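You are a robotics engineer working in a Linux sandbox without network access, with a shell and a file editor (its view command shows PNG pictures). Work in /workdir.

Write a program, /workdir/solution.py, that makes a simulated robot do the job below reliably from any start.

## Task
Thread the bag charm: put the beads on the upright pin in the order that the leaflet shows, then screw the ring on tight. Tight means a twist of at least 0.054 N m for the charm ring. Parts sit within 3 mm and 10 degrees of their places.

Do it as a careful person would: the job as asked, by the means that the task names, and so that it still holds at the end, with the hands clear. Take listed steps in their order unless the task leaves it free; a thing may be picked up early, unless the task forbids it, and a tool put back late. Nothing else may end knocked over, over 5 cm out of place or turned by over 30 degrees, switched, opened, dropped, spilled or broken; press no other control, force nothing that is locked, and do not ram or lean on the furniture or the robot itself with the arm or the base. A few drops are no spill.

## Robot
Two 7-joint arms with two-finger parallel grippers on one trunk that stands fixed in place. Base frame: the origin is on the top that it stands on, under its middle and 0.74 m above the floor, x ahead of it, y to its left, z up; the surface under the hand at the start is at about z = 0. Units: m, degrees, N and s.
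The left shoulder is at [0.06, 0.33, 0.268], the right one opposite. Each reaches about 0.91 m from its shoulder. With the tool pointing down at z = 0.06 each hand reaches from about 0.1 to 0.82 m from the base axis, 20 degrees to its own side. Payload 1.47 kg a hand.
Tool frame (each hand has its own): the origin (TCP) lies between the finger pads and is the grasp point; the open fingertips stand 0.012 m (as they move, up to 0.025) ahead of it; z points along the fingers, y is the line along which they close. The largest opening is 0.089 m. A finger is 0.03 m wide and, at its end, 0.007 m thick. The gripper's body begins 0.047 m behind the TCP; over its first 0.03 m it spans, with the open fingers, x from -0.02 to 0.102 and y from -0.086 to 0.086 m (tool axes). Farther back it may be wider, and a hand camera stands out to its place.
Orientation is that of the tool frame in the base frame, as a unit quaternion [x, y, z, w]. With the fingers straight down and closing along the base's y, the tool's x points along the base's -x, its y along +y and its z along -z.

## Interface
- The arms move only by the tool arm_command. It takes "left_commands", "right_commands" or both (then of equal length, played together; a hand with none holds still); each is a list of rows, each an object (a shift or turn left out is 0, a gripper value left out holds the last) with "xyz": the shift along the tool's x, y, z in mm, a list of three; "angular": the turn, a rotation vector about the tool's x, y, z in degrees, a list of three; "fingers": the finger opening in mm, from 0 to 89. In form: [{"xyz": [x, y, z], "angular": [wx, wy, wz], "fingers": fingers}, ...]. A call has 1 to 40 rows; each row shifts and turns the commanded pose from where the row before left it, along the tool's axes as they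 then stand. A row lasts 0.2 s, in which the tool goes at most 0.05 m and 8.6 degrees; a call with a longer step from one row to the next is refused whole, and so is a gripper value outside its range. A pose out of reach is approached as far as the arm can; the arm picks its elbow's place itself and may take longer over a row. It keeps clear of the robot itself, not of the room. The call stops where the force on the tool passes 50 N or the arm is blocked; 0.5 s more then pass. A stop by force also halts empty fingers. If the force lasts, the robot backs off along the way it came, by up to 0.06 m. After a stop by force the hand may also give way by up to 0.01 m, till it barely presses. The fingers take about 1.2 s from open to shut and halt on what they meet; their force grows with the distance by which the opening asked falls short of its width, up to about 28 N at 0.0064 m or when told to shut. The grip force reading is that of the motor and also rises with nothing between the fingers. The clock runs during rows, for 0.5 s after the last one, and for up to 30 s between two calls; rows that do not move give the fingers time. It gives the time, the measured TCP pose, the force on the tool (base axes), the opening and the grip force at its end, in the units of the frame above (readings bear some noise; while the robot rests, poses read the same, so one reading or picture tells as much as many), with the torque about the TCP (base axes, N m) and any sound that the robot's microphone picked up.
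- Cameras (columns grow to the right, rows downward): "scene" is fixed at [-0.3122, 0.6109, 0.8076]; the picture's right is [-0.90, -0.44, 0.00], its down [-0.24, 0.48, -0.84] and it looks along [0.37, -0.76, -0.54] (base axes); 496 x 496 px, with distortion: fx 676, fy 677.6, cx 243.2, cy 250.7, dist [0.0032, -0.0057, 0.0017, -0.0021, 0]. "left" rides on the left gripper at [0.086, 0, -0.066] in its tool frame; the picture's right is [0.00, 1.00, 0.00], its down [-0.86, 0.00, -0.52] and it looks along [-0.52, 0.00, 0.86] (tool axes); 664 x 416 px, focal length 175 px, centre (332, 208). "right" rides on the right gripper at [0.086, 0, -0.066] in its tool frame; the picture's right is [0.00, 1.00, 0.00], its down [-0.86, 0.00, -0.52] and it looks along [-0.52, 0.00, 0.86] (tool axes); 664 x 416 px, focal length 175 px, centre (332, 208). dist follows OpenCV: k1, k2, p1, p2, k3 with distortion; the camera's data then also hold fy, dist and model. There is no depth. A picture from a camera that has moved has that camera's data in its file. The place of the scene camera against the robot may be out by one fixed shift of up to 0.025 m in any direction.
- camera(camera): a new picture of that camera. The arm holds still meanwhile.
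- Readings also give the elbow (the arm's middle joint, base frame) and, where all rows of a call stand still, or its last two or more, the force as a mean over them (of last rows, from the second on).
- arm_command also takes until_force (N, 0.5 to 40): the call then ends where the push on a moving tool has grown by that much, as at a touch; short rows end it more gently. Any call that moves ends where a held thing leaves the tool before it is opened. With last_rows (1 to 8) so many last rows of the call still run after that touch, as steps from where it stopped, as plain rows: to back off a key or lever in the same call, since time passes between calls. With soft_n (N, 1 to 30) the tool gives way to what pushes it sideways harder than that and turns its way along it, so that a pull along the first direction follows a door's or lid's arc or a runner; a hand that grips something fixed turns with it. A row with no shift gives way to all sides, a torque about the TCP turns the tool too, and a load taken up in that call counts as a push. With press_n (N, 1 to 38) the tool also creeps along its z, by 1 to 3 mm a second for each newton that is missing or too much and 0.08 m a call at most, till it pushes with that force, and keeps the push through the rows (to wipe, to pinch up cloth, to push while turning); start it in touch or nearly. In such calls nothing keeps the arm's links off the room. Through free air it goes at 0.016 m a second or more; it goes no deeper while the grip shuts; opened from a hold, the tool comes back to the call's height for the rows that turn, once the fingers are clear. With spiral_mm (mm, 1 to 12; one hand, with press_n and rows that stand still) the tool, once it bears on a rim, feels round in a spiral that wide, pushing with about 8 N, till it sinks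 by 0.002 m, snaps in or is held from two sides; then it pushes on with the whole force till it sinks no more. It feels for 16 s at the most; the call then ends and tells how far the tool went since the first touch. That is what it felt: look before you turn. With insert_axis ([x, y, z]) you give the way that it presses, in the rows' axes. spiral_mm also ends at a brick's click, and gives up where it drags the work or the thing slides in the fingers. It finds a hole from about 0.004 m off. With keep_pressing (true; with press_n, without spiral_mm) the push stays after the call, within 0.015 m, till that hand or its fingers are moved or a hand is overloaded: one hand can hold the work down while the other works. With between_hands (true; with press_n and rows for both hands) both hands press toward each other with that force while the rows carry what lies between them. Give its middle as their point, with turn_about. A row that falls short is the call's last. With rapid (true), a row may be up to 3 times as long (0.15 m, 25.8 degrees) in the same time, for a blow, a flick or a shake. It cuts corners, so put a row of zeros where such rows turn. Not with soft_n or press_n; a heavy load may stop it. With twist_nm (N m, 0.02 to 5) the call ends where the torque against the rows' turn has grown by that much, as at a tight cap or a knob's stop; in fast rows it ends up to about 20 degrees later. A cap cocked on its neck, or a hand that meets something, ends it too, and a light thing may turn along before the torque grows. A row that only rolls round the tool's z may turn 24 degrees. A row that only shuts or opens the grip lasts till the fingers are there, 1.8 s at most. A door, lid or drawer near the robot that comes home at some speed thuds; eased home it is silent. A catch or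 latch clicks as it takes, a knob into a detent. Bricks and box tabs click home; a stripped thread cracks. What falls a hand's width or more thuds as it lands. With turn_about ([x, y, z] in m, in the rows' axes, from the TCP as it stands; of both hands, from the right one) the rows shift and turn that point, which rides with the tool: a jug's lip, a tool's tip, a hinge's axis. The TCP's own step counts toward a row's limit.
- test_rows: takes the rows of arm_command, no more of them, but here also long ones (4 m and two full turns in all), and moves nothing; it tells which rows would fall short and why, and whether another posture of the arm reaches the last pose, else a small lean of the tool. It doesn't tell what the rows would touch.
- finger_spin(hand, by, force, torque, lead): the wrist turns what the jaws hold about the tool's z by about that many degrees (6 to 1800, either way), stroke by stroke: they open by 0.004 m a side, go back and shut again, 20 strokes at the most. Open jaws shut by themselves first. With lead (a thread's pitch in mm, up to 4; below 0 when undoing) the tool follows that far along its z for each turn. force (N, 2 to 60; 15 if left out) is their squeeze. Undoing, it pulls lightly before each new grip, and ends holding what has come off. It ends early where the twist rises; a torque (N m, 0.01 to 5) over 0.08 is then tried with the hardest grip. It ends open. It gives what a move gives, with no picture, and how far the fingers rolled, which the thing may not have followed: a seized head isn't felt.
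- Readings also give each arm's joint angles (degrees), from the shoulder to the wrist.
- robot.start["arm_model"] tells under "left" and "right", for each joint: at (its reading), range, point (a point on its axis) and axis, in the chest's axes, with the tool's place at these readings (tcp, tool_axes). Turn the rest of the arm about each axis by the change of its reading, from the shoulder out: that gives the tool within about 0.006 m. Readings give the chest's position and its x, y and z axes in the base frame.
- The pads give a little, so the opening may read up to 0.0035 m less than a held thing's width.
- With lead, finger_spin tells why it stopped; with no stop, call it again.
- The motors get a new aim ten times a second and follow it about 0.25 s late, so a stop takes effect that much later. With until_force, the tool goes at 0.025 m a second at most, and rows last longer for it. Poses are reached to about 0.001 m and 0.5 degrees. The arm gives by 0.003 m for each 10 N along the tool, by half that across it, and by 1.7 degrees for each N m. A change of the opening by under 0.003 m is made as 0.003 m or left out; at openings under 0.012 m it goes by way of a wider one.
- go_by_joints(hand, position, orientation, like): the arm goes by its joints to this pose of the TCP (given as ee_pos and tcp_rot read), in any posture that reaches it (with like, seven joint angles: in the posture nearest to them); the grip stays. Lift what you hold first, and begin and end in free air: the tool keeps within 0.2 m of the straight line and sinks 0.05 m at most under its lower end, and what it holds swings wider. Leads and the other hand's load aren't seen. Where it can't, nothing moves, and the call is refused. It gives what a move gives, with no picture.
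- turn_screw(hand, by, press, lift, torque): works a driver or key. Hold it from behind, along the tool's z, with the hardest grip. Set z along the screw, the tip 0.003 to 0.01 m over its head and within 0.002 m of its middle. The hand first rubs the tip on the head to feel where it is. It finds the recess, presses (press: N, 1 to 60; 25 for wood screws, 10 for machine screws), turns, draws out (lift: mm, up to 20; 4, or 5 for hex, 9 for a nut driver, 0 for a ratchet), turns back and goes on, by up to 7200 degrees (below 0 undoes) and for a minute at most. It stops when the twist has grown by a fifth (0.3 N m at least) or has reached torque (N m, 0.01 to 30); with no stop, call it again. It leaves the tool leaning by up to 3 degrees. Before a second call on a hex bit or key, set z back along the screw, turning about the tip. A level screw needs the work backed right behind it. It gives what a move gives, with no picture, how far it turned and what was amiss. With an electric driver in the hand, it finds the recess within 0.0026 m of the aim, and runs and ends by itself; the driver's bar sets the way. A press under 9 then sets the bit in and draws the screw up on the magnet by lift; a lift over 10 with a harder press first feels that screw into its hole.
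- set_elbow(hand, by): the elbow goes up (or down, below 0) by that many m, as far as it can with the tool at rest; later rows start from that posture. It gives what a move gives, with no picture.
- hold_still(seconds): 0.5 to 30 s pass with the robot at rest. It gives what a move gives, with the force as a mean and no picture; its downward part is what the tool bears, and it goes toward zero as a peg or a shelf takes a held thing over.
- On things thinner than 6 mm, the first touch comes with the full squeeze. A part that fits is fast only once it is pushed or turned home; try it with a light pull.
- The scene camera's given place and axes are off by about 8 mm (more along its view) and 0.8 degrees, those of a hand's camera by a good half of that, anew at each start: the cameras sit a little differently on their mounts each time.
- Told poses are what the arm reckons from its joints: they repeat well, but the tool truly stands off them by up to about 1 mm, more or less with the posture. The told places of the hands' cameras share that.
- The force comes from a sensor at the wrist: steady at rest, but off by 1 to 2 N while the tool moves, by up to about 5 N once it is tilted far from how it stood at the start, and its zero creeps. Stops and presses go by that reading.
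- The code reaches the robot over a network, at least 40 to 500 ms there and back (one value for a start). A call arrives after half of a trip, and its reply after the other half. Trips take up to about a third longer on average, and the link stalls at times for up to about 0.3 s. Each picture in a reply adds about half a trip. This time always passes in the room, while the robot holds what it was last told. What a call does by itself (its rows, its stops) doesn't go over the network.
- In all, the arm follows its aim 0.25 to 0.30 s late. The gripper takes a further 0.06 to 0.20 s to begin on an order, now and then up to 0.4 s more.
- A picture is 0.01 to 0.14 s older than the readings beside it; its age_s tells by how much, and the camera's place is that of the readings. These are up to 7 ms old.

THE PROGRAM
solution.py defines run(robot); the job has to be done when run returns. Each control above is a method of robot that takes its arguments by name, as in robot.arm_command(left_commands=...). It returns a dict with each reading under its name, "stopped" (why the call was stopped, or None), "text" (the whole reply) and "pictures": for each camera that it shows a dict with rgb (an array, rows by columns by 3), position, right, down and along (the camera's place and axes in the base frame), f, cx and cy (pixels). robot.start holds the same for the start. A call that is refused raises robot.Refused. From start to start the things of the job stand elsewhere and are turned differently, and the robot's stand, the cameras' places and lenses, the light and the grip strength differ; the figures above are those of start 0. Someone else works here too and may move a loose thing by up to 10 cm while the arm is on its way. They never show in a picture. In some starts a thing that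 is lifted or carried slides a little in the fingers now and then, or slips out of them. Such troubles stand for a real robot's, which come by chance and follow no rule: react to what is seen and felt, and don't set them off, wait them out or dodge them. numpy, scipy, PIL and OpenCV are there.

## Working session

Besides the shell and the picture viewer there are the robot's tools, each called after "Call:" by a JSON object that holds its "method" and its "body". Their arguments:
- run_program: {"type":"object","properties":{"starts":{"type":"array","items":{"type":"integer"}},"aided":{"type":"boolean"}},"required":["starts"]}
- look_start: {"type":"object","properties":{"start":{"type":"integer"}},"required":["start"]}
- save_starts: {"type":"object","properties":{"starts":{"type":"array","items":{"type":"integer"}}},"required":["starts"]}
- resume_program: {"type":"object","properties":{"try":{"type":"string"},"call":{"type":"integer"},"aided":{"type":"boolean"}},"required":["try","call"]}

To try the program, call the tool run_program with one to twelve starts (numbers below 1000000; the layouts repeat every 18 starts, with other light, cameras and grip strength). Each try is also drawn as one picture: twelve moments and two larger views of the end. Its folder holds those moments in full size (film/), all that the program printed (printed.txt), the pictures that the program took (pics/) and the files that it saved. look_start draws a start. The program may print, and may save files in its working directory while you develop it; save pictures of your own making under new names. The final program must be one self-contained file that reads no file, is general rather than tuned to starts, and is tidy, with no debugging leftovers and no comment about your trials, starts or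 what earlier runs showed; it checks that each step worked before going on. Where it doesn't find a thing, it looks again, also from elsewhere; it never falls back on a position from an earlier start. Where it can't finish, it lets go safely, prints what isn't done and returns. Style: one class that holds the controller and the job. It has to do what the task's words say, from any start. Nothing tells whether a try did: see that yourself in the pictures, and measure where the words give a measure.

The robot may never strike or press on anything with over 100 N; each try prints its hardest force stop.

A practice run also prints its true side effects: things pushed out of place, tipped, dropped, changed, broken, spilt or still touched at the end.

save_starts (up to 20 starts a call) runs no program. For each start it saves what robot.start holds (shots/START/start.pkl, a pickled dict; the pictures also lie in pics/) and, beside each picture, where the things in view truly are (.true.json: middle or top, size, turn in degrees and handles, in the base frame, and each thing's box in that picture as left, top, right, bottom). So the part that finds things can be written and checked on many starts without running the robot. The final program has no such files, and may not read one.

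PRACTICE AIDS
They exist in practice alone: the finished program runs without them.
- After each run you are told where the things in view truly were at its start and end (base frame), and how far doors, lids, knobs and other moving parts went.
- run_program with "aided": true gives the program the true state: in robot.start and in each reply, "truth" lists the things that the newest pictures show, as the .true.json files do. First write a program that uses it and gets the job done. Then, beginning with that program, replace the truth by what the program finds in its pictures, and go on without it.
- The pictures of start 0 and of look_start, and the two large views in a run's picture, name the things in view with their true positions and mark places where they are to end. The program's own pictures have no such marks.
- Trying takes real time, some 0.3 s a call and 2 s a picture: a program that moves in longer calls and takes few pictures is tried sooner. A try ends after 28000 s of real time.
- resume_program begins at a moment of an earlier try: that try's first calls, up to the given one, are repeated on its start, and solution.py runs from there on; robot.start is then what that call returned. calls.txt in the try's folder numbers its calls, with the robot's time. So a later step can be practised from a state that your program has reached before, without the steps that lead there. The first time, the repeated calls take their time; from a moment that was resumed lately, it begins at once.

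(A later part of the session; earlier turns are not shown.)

View /workdir/pics/m.png

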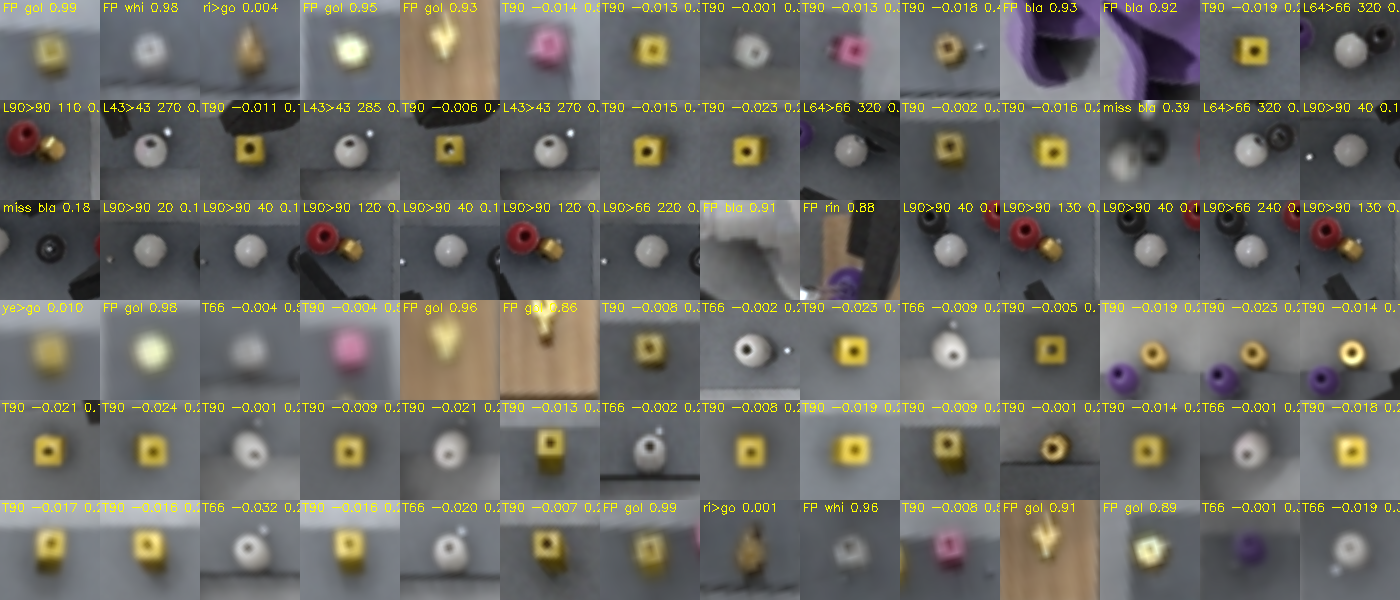

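```bash
cd /workdir && ls && wc -l src/* && cat src/a_head.py src/b_plan.py
```

```text
dev
pics
runs
shots
solution.py
src
start0
summ.py
   91 src/a_head.py
  353 src/b_plan.py
  413 src/c_see.py
  393 src/d_job.py
 1250 total
"""Thread the bag charm: beads onto the pin in the leaflet's order, then screw the ring on.

Parts are taken with the hand leaning by 45 degrees, between the lowest corners of the
fingertips (the "toe"). The hand's camera then looks straight down on what is held, and
the hand can follow a bead all the way down the pin. Lengths are in m, angles in degrees.
"""
import cv2
import numpy as np
from scipy import ndimage, optimize
from scipy.spatial import cKDTree
from scipy.spatial.transform import Rotation

HANDS = ("left", "right")
OTHER = {"left": "right", "right": "left"}
UP = np.array([0.0, 0.0, 1.0])

# The hand.
LEAN = 45.0
TOE = np.array([-0.015, 0.0, 0.0245])
TOE_LIFT = 0.001
OPENING = 0.026
OTHER_LEANS, LEAN_RANGE = (-20, -12, 0, 20, 32, 55, 62), (-6, 62)
TRAVEL_Z, SURVEY_Z = 0.19, 0.32

# The arm as balls (link, x, y, z from the shoulder, radius) in its folded posture.
FOLDED = np.array([0, 0, 0, 180, 0, 0, 0.0])
ARM_BALLS = np.array([
    (1, -0.01, 0.09, 0.0, 0.052), (1, -0.01, 0.07, 0.06, 0.052), (1, -0.01, 0.03, 0.12, 0.052),
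    (2, 0.0, 0.0, 0.18, 0.05), (2, 0.02, 0.0, 0.24, 0.05), (2, 0.052, 0.0, 0.293, 0.058),
    (3, 0.052, -0.06, 0.293, 0.05), (3, 0.09, -0.055, 0.24, 0.05), (3, 0.12, -0.02, 0.17, 0.05),
    (4, 0.13, 0.0, 0.1, 0.045), (4, 0.13, 0.045, 0.03, 0.045), (4, 0.13, 0.05, -0.05, 0.045),
    (5, 0.13, -0.005, -0.05, 0.048), (5, 0.206, 0.0, -0.04, 0.046), (5, 0.206, 0.0, -0.1, 0.042)])
PEDESTAL_BALLS = 5

# The parts: width and height.
SIZE = {"gold": (0.014, 0.008), "ring": (0.014, 0.033), "pink": (0.013, 0.013),
        "yellow": (0.013, 0.013), "teal": (0.016, 0.014), "white": (0.016, 0.014),
        "purple": (0.016, 0.014), "red": (0.016, 0.014), "black": (0.016, 0.014)}
HOLE = 0.0055
HUES = {"red": 357, "gold": 41, "yellow": 52, "teal": 186, "purple": 266, "pink": 335}
SQUARE = ("pink", "yellow")
ROUND = ("teal", "white", "purple", "red", "black")
LOOP_Z, LOOP_OPENING, LOOP_GRIP = 0.156, 0.034, np.array([0.0, 0.0, 0.0185])
LOOP_WIDTH, LOOP_WIRE = 0.0213, 0.0036
FIRST_TURN = 35.0
SNUG, TIGHT = 0.04, 0.1

# The station, about the pin: x along the mats, y towards the leaflet.
MAT_TOP, BLOCK_TOP, COLLAR_TOP, PIN_TOP = 0.006, 0.03, 0.033, 0.14
BLOCK = (0.0, 0.0, 0.032, 0.023)
MATS = ((-0.125, -0.02, 0.045, 0.07), (0.125, -0.02, 0.045, 0.07))
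PEGS = np.array([(x + dx, y + dy, MAT_TOP + 0.004) for x, y, _, _ in MATS
                 for dx in (-0.025, 0.025) for dy in (-0.05, 0.0, 0.05)])
OTHER_LEAFLETS, BACK_LIMIT = 0.19, 0.44

# The leaflet's face, from the middle of its lower edge: its size and the lines between its panels.
LEAFLET_TOP, LEAFLET_WIDTH, LEAFLET_SLOPE = 0.265, 0.43, 60.0
COLUMNS = np.linspace(-0.202, 0.202, 5)
ROWS = np.linspace(0.2725, 0.012, 4)
BEAD_PANELS = range(1, 9)

# Parts are sought on a level this far over their feet; fine strips are sampled in these steps.
MAP_LIFT, STRIP_STEP = 0.007, 0.0002
LYING_DOUBT = 0.008


class CharmThreader:
    """The controller and the job."""

    def __init__(self, robot):
        self.robot = robot
        self.now = dict(robot.start)
        self.random = np.random.default_rng(0)
        self.arm, self.mount = {}, {}
        for hand in HANDS:
            self.load_arm(hand)
            self.calibrate(hand)
        self.hand = None
        self.held = None
        self.threaders = HANDS
        self.station = None
        self.leaflet = None
        self.parts = []
        self.lookouts = []
        self.losses = []
        self.stack_top = COLLAR_TOP

    @property
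    def pin(self):
        """The pin's tip, in the middle of its play."""
        return np.r_[self.station[:2], PIN_TOP]

    # ------------------------------------------------------------------ geometry

    @staticmethod
    def level(heading):
        """The level unit vector with this heading."""
        turn = np.radians(heading)
        return np.stack([np.cos(turn), np.sin(turn), 0 * turn], -1)

    @staticmethod
    def bearing(vector):
        return np.degrees(np.arctan2(vector[..., 1], vector[..., 0]))

    @staticmethod
    def wrap(angle, period=360.0):
        return (angle + period / 2) % period - period / 2

    def stance(self, point, heading, lean=LEAN, held=TOE):
        """The tool pose that has the tool's point `held` at `point`, leaning towards `heading`."""
        ahead, c, s = self.level(heading), np.cos(np.radians(lean)), np.sin(np.radians(lean))
        x, z = c * ahead + s * UP, s * ahead - c * UP
        axes = np.column_stack([x, np.cross(z, x), z])
        return point - axes @ held, axes

    @staticmethod
    def finger_reach(opening):
        """How far the fingertips stand ahead of the TCP; they swing on 55 mm links."""
        return np.sqrt(0.055 ** 2 - (opening / 2 - 0.009) ** 2) - 0.0305

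    # ------------------------------------------------------------------ kinematics

    def load_arm(self, hand):
        """Restate the robot's arm model for the folded posture."""
        model, chest = self.robot.start["arm_model"][hand], np.array(self.now["chest position"])
        axes = np.array(model["axis"])
        arm = self.arm[hand] = {
            "at": np.array(model["at"]), "range": np.array(model["range"]),
            "point": np.array(model["point"]) + chest,
            "axis": axes / np.linalg.norm(axes, axis=1, keepdims=True),
            "tcp": np.array(model["tcp"]) + chest, "tool": np.array(model["tool_axes"]).T}
        folded = self.forward(hand, FOLDED[None])
        arm.update({key: folded[key][0] for key in ("point", "axis", "tcp", "tool")}, at=FOLDED)

    def forward(self, hand, joints):
        """Joint places and axes, link turns and the tool pose, for each row of joint angles."""
        arm, count = self.arm[hand], len(joints)
        turn, shift = np.tile(np.eye(3), (count, 1, 1)), np.zeros((count, 3))
        points, axes, turns = [], [], []
        for point, axis, angle in zip(arm["point"], arm["axis"], np.radians(joints - arm["at"]).T):
            points.append(turn @ point + shift)
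            axes.append(turn @ axis)
            cross, angle = np.cross(np.eye(3), axis), angle[:, None, None]
            turn = turn @ (np.eye(3) + np.sin(angle) * cross + (1 - np.cos(angle)) * (cross @ cross))
            shift = points[-1] - turn @ point
            turns.append(turn)
        return {"point": np.stack(points, 1), "axis": np.stack(axes, 1), "turn": np.stack(turns, 1),
                "tcp": turn @ arm["tcp"] + shift, "tool": turn @ arm["tool"]}

    def inverse(self, hand, joints, places, tools, steps):
        """Move each row of joint angles to its tool pose; also tells which rows got there."""
        low, high = self.arm[hand]["range"].T
        for _ in range(steps):
            state = self.forward(hand, joints)
            twist = Rotation.from_matrix(tools @ state["tool"].transpose(0, 2, 1)).as_rotvec()
            error = np.hstack([places - state["tcp"], 0.25 * twist])
            lever = state["tcp"][:, None] - state["point"]
            effect = np.concatenate([np.cross(state["axis"], lever), 0.25 * state["axis"]], 2)
            normal = effect.transpose(0, 2, 1) @ effect + 1e-4 * np.eye(6)
            step = np.degrees(effect @ np.linalg.solve(normal, error[..., None]))[..., 0]
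            step /= np.maximum(1, np.abs(step).max(1, keepdims=True) / 20)
            joints = np.clip(joints + step, low, high)
        return joints, np.linalg.norm(error, axis=1) < 0.002

    # ------------------------------------------------------------------ clearance

    def hand_balls(self, opening):
        """The hand as balls (x, y, z in the tool's axes, radius); the fingers' come last."""
        half, tip = opening / 2, self.finger_reach(opening)
        balls = [(0, 0, -0.16, 0.042), (0, 0, -0.108, 0.06), (0.086, 0, -0.068, 0.02),
                 (0.065, 0, -0.1, 0.018), (-0.045, 0, -0.1, 0.022), (-0.045, 0, -0.125, 0.022)]
        for side in (1, -1):
            balls += [(0, side * (half / 2 + 0.036), -0.062, 0.021),
                      (0, side * (half + 0.018), tip - 0.064, 0.02)]
        for side in (1, -1):
            balls += [(x, side * (half + radius), tip - back, radius)
                      for back, radius in ((0.003, 0.0038), (0.01, 0.004), (0.018, 0.0045),
                                           (0.028, 0.006), (0.04, 0.008))
                      for x in np.linspace(radius - 0.016, 0.016 - radius, 4)]
        return np.array(balls)

    def body(self, hand, joints, opening):
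        """Centres and radii of the balls of arm and hand, for each row of joint angles."""
        arm, state, balls = self.arm[hand], self.forward(hand, joints), self.hand_balls(opening)
        link = ARM_BALLS[:, 0].astype(int)
        local = ARM_BALLS[:, 1:4] + arm["point"][0] - arm["point"][link]
        links = state["point"][:, link] + np.einsum("nkij,kj->nki", state["turn"][:, link], local)
        tool = state["tcp"][:, None] + balls[:, :3] @ state["tool"].transpose(0, 2, 1)
        return np.concatenate([links, tool], 1), np.r_[ARM_BALLS[:, 4], balls[:, 3]]

    def robot_posts(self):
        """The pedestals, the shoulders and the mast, as upright cylinders (x, y, radius, bottom, top)."""
        shapes = [(0.018, 0.062, 0.036, 0.1), (0.0, 0.048, 0.1, 0.2), (0.0, 0.062, 0.2, 0.33)]
        return np.array([(arm["point"][0, 0] + ahead, arm["point"][0, 1], *shape)
                         for ahead, *shape in shapes for arm in self.arm.values()]
                        + [(0.0, 0.0, 0.045, 0.0, 1.5), (0.0, 0.0, 0.07, 0.0, 0.1)])

    def pin_posts(self):
        return np.array([(*self.pin[:2], radius, 0.0, top) for radius, top in ((0.008, self.stack_top), (0.003, PIN_TOP))])

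    def posts(self, but=None):
        """The job's things as upright cylinders. Mats, block and the part `but` only mark known ground."""
        posts = [(x, y, 0.06, -1, -1) for x, y, _ in self.placed(np.array(MATS + (BLOCK,))[:, :3], self.station)[0]]
        for part in self.parts:
            ring, (width, height) = part["kind"] == "ring", SIZE[part["kind"]]
            top = -1 if part is but else part["at"][2] + (width if part["tilt"] else height)
            posts.append((*part["at"][:2], 0.012 if ring else 0.0085, -1, top))
            if ring and part["tilt"]:
                posts.append((*(part["at"] + 0.016 * self.level(part["yaw"]))[:2], 0.012, -1, top))
        return np.vstack([self.pin_posts(), posts])

    def box_distance(self, points, box, top):
        """Distance to a box of the station; below zero inside it."""
        local = (points - self.pin) @ self.level(self.station[2] + np.array([0, 90])).T
        out = np.concatenate([np.abs(local - box[:2]) - box[2:], points[..., 2:] - top], -1)
        return np.linalg.norm(np.maximum(out, 0), axis=-1) + np.minimum(out.max(-1), 0)

    @staticmethod
    def post_distance(points, posts):
        """Distance from each point to each post, and its level part."""
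        x, y, z = (points[..., i, None] for i in range(3))
        out = np.hypot(x - posts[:, 0], y - posts[:, 1]) - posts[:, 2]
        over = np.maximum(posts[:, 3] - z, z - posts[:, 4])
        return np.where((out > 0) & (over > 0), np.hypot(out, over), np.maximum(out, over)), out

    def leaflet_distance(self, points, frame, width=LEAFLET_WIDTH):
        """Distance to a leaflet with this frame, and to all that stands behind it."""
        slope, offsets = np.radians(LEAFLET_SLOPE), points - [frame[0], frame[1], 0]
        normal = np.cos(slope) * UP - np.sin(slope) * self.level(frame[2] + 90)
        return np.maximum.reduce([offsets @ normal, points[..., 2] - LEAFLET_TOP,
                                  np.abs(offsets @ self.level(frame[2])) - width / 2])

    def room_distance(self, centres, radii, but):
        """Distance from the centres to the room. Away from the known things it counts as tall."""
        z = centres[..., 2]
        if self.leaflet is None:
            return np.minimum(self.post_distance(centres, self.robot_posts())[0].min(-1), z - LEAFLET_TOP - 0.015)
        distance, out = self.post_distance(centres, np.vstack([self.robot_posts(), self.posts(but)]))
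        floor = np.clip(0.7 * (out.min(-1) - 0.1), np.where(radii > 0.01, 0.0, -1.0), LEAFLET_TOP)
        back = self.level(self.station[2] + 90)
        return np.minimum.reduce([distance.min(-1), z - floor, BACK_LIMIT - (centres - self.pin) @ back,
                                  self.box_distance(centres, BLOCK, BLOCK_TOP),
                                  self.leaflet_distance(centres, self.leaflet) - 0.002 - radii / 10,
                                  self.leaflet_distance(centres, self.station + OTHER_LEAFLETS * back, np.inf)])

    def gaps(self, hand, joints, opening, but=None, keep_off=None):
        """Each ball's gap to the nearest obstacle, for each row of joint angles; and the balls' radii."""
        centres, radii = self.body(hand, joints, opening)
        distance = self.room_distance(centres, radii, but)
        distance[:, :PEDESTAL_BALLS - 1] = 1.0
        far = len(ARM_BALLS) - 4
        own = np.linalg.norm(centres[:, far:, None] - centres[:, None, :PEDESTAL_BALLS], axis=3)
        distance[:, far:] = np.minimum(distance[:, far:], (own - radii[:PEDESTAL_BALLS]).min(2) - 0.02)
        if keep_off is not None:
            distance = np.minimum(distance, keep_off.query(centres)[0] - 0.05)
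        return distance - radii, radii

    # ------------------------------------------------------------------ planning

    def postures(self, hand, routes):
        """Many ways to follow the routes: the route's number and the joint angles at its poses."""
        arm, seeds = self.arm[hand], max(12, 300 // len(routes))
        number = np.repeat(np.arange(len(routes)), seeds)
        places = np.array([[pose[0] for pose in route["poses"]] for route in routes])[number]
        tools = np.array([[pose[1] for pose in route["poses"]] for route in routes])[number]
        sense = np.sign(arm["axis"][0, 2])
        outward = self.bearing(places[:, 0] - 0.25 * tools[:, 0, :, 2] - arm["point"][0])
        swivel = self.random.uniform(-110, 110, len(number))
        roll = outward - self.bearing(tools[:, 0, :, 0]) + self.random.uniform(-40, 40, len(number))
        joints = np.tile([0, 0, 0, 120, 0, 70, 0.0], (len(number), 1))
        joints[:, [0, 2, 6]] = sense * self.wrap(np.column_stack([outward + swivel, -swivel, roll]))
        joints[:, 1] = self.random.uniform(-50, 50, len(number))
        joints[::seeds] = self.now[hand + "_joint angles"]
        good, path = np.ones(len(number), bool), []
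        for i in range(places.shape[1]):
            joints, there = self.inverse(hand, joints, places[:, i], tools[:, i], 8 if i else 25)
            good &= there
            path.append(joints)
        return number[good], np.stack(path, 1)[good]

    def plans(self, hand, routes, opening, but=None, keep_off=None):
        """The best ways in which this hand can get to a route and follow it, each with its cost."""
        number, path = self.postures(hand, routes)
        if not len(number):
            return []
        start, (low, high) = np.array(self.now[hand + "_joint angles"]), self.arm[hand]["range"].T
        free = np.divide(*self.gaps(hand, path.reshape(-1, 7), opening, but, keep_off))
        free = free.reshape(*path.shape[:2], -1).min(1)
        slack = np.minimum(path - low, high - path)
        slack[..., 3] = np.minimum(slack[..., 3], (path[..., 3] - 25) / 2)
        elbow = self.forward(hand, path[:, 0])["point"][:, 3, 2] - self.arm[hand]["point"][0, 2]
        cost = (np.exp(-5 * free).sum(1) + np.exp(-slack.min(1) / 6).sum(1)
                + 30 * (0.3 - elbow) ** 2 + (path[:, 0, 2] / 200) ** 2
                + 0.002 * np.abs(np.diff(path, axis=1))[..., :6].max(2, initial=0).sum(1)
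                + 0.002 * np.abs(path[:, 0] - start).max(1)
                + np.array([route["cost"] for route in routes])[number])
        found = []
        for i in [i for i in np.argsort(cost) if free[i].min() > 0][:30]:
            way = self.way(hand, path[i, 0], but)
            if way is not None:
                found.append({"hand": hand, "route": routes[number[i]], "cost": cost[i],
                              "way": way, "path": path[i]})
                if len(found) == 3:
                    break
        return found

    def way(self, hand, goal, but):
        """Joint angles from the present ones to the goal, with a clear straight way between them."""
        start = np.array(self.now[hand + "_joint angles"])
        state = self.forward(hand, np.array([(start + goal) / 2, goal]).repeat(2, axis=0))
        raised, _ = self.inverse(hand, np.array([(start + goal) / 2, goal]).repeat(2, axis=0),
                                 state["tcp"] + np.outer([0.08, 0.18] * 2, UP), state["tool"], 10)
        for way in [[start, goal]] + [[start, via, goal] for via in raised]:
            gaps, _ = self.gaps(hand, self.between(way, 2), self.now[hand + "_grip_width"], but)
            if (gaps >= np.minimum(0.02, np.minimum(gaps[0], gaps[-1]) - 0.004)).all():
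                return way
        return None

    @staticmethod
    def between(way, step):
        """The way's joint angles, at most `step` degrees apart."""
        return np.vstack([way[0]] + [np.linspace(a, b, 2 + int(np.abs(b - a).max() / step))[1:]
                                     for a, b in zip(way, way[1:])])

    def go_to(self, hands, routes, opening, but=None):
        """Bring the best-placed hand to the first pose of the best route, and return that route."""
        balls = self.hand_balls(opening)
        routes = [route for route in sorted(routes, key=lambda route: route["cost"]) if all(
            (self.room_distance(place + balls[:, :3] @ tool.T, balls[:, 3], but) > balls[:, 3]).all()
            for place, tool in route["poses"])]
        plans = []
        for first in range(0, len(routes), 48):
            if all(plan["cost"] > routes[first]["cost"] + 1 for plan in plans):
                plans += [plan for hand in hands for plan in self.plans(hand, routes[first:first + 48], opening, but)]
        for plan in sorted(plans, key=lambda p: p["cost"] + 0.2 * (p["hand"] != self.hand)):
            if self.make_way(plan) and self.swing(plan["hand"], plan["way"]):
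                self.hand = plan["hand"]
                return plan["route"]
        return None

    def make_way(self, plan):
        """Take the idle arm out of the space that the plan sweeps, and from over the pin."""
        idle = OTHER[plan["hand"]]
        centres, radii = self.body(plan["hand"], np.vstack([self.between(plan["way"], 12), plan["path"]]), OPENING)
        over_pin = self.pin * [1, 1, 0] + np.outer(np.arange(0.15, 0.6, 0.03), UP)
        taken = cKDTree(np.vstack([centres[:, radii > 0.015].reshape(-1, 3), over_pin]))
        opening = self.now[idle + "_grip_width"]
        centres, radii = self.body(idle, np.array([self.now[idle + "_joint angles"]]), opening)
        if (taken.query(centres[0])[0] - radii).min() > 0.07:
            return True
        shoulder = self.arm[idle]["point"][0]
        heading = self.bearing(self.pose(idle)[1][:, 0])
        routes = [{"cost": 0.0, "poses": [self.stance(
            shoulder + out * self.level(np.sign(shoulder[1]) * side) + 0.06 * UP, heading + turn, lean)]}
            for out in (0.3, 0.42) for side in (-40, 0, 40, 80, 110)
            for turn in (-40, 0, 40) for lean in (10, LEAN)]
        return any(self.swing(idle, away["way"])
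                   for away in self.plans(idle, routes, opening, keep_off=taken))

    # ------------------------------------------------------------------ motion

    def pose(self, hand=None):
        hand = hand or self.hand
        return np.array(self.now[hand + "_ee_pos"]), Rotation.from_quat(self.now[hand + "_tcp_rot"]).as_matrix()

    def where(self, held=TOE):
        """Where a point of the working hand is."""
        place, tool = self.pose()
        return place + tool @ held

    def heading(self):
        return self.bearing(self.pose()[1][:, 1]) + 90

    def reading(self, name):
        return np.array(self.now[f"{self.hand}_{name}"])

    def swing(self, hand, way):
        """Go by the joints, in hops short enough to stay on the way that was checked."""
        hops = self.between(way, 70)[1:]
        state = self.forward(hand, hops)
        for like, place, tool in zip(hops, state["tcp"], state["tool"]):
            try:
                self.now.update(self.robot.go_by_joints(
                    hand=hand, position=place.tolist(), like=like.tolist(),
                    orientation=Rotation.from_matrix(tool).as_quat().tolist()))
            except self.robot.Refused:
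                return False
            if self.now["stopped"]:
                return False
        return True

    def command(self, rows, **options):
        """Play rows with the working hand; True unless something stopped them."""
        for first in range(0, len(rows), 40):
            held = self.holds() and "fingers" not in rows[0]
            self.now.update(self.robot.arm_command(**{self.hand + "_commands": rows[first:first + 40]}, **options))
            if held and not self.holds():
                self.fingers(OPENING)
                return False
            if self.now["stopped"]:
                return False
        return True

    def move(self, *poses, step=0.02, **options):
        """Go through the poses in straight lines; True if the hand got to the last."""
        rows, (place, tool) = [], self.pose()
        for goal, goal_tool in poses:
            shift, twist = goal - place, Rotation.from_matrix(tool.T @ goal_tool).as_rotvec()
            count = 1 + int(max(np.linalg.norm(shift) / step, np.degrees(np.linalg.norm(twist)) / 6))
            for i in range(count):
                axes = tool @ Rotation.from_rotvec(twist * i / count).as_matrix()
                rows.append({"xyz": (1000 * shift @ axes / count).tolist(),
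                             "angular": (np.degrees(twist) / count).tolist()})
            place, tool = goal, goal_tool
        return self.command(rows, **options) and np.linalg.norm(self.pose()[0] - place) < 0.003

    def shift(self, by, **options):
        place, tool = self.pose()
        return self.move((place + by, tool), **options)

    def feel_down(self, depth, step=0.001):
        """Lower the hand gently; True if it met something."""
        self.shift(-depth * UP, step=step, until_force=3)
        return bool(self.now["stopped"])

    def settle(self, place, tool, side):
        """Come onto a pose from one side, more exactly than one move does; gives the level error."""
        for _ in range(3):
            self.move((place + 0.002 * side, tool), (place, tool), step=0.0015)
            error = np.linalg.norm((self.pose()[0] - place)[:2])
            if error < 0.0005:
                break
        return error

    def rise(self, height=TRAVEL_Z):
        return self.shift(max(0.0, height - self.where()[2]) * UP)

    def fingers(self, opening):
        self.command([{"fingers": 1000 * opening}])
        return float(self.reading("grip_width"))

    def holds(self):
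        """True while the fingers are shut on the part that they took."""
        return self.held is not None and -0.003 < self.reading("grip_width") - self.held["width"] < 0.0012
```

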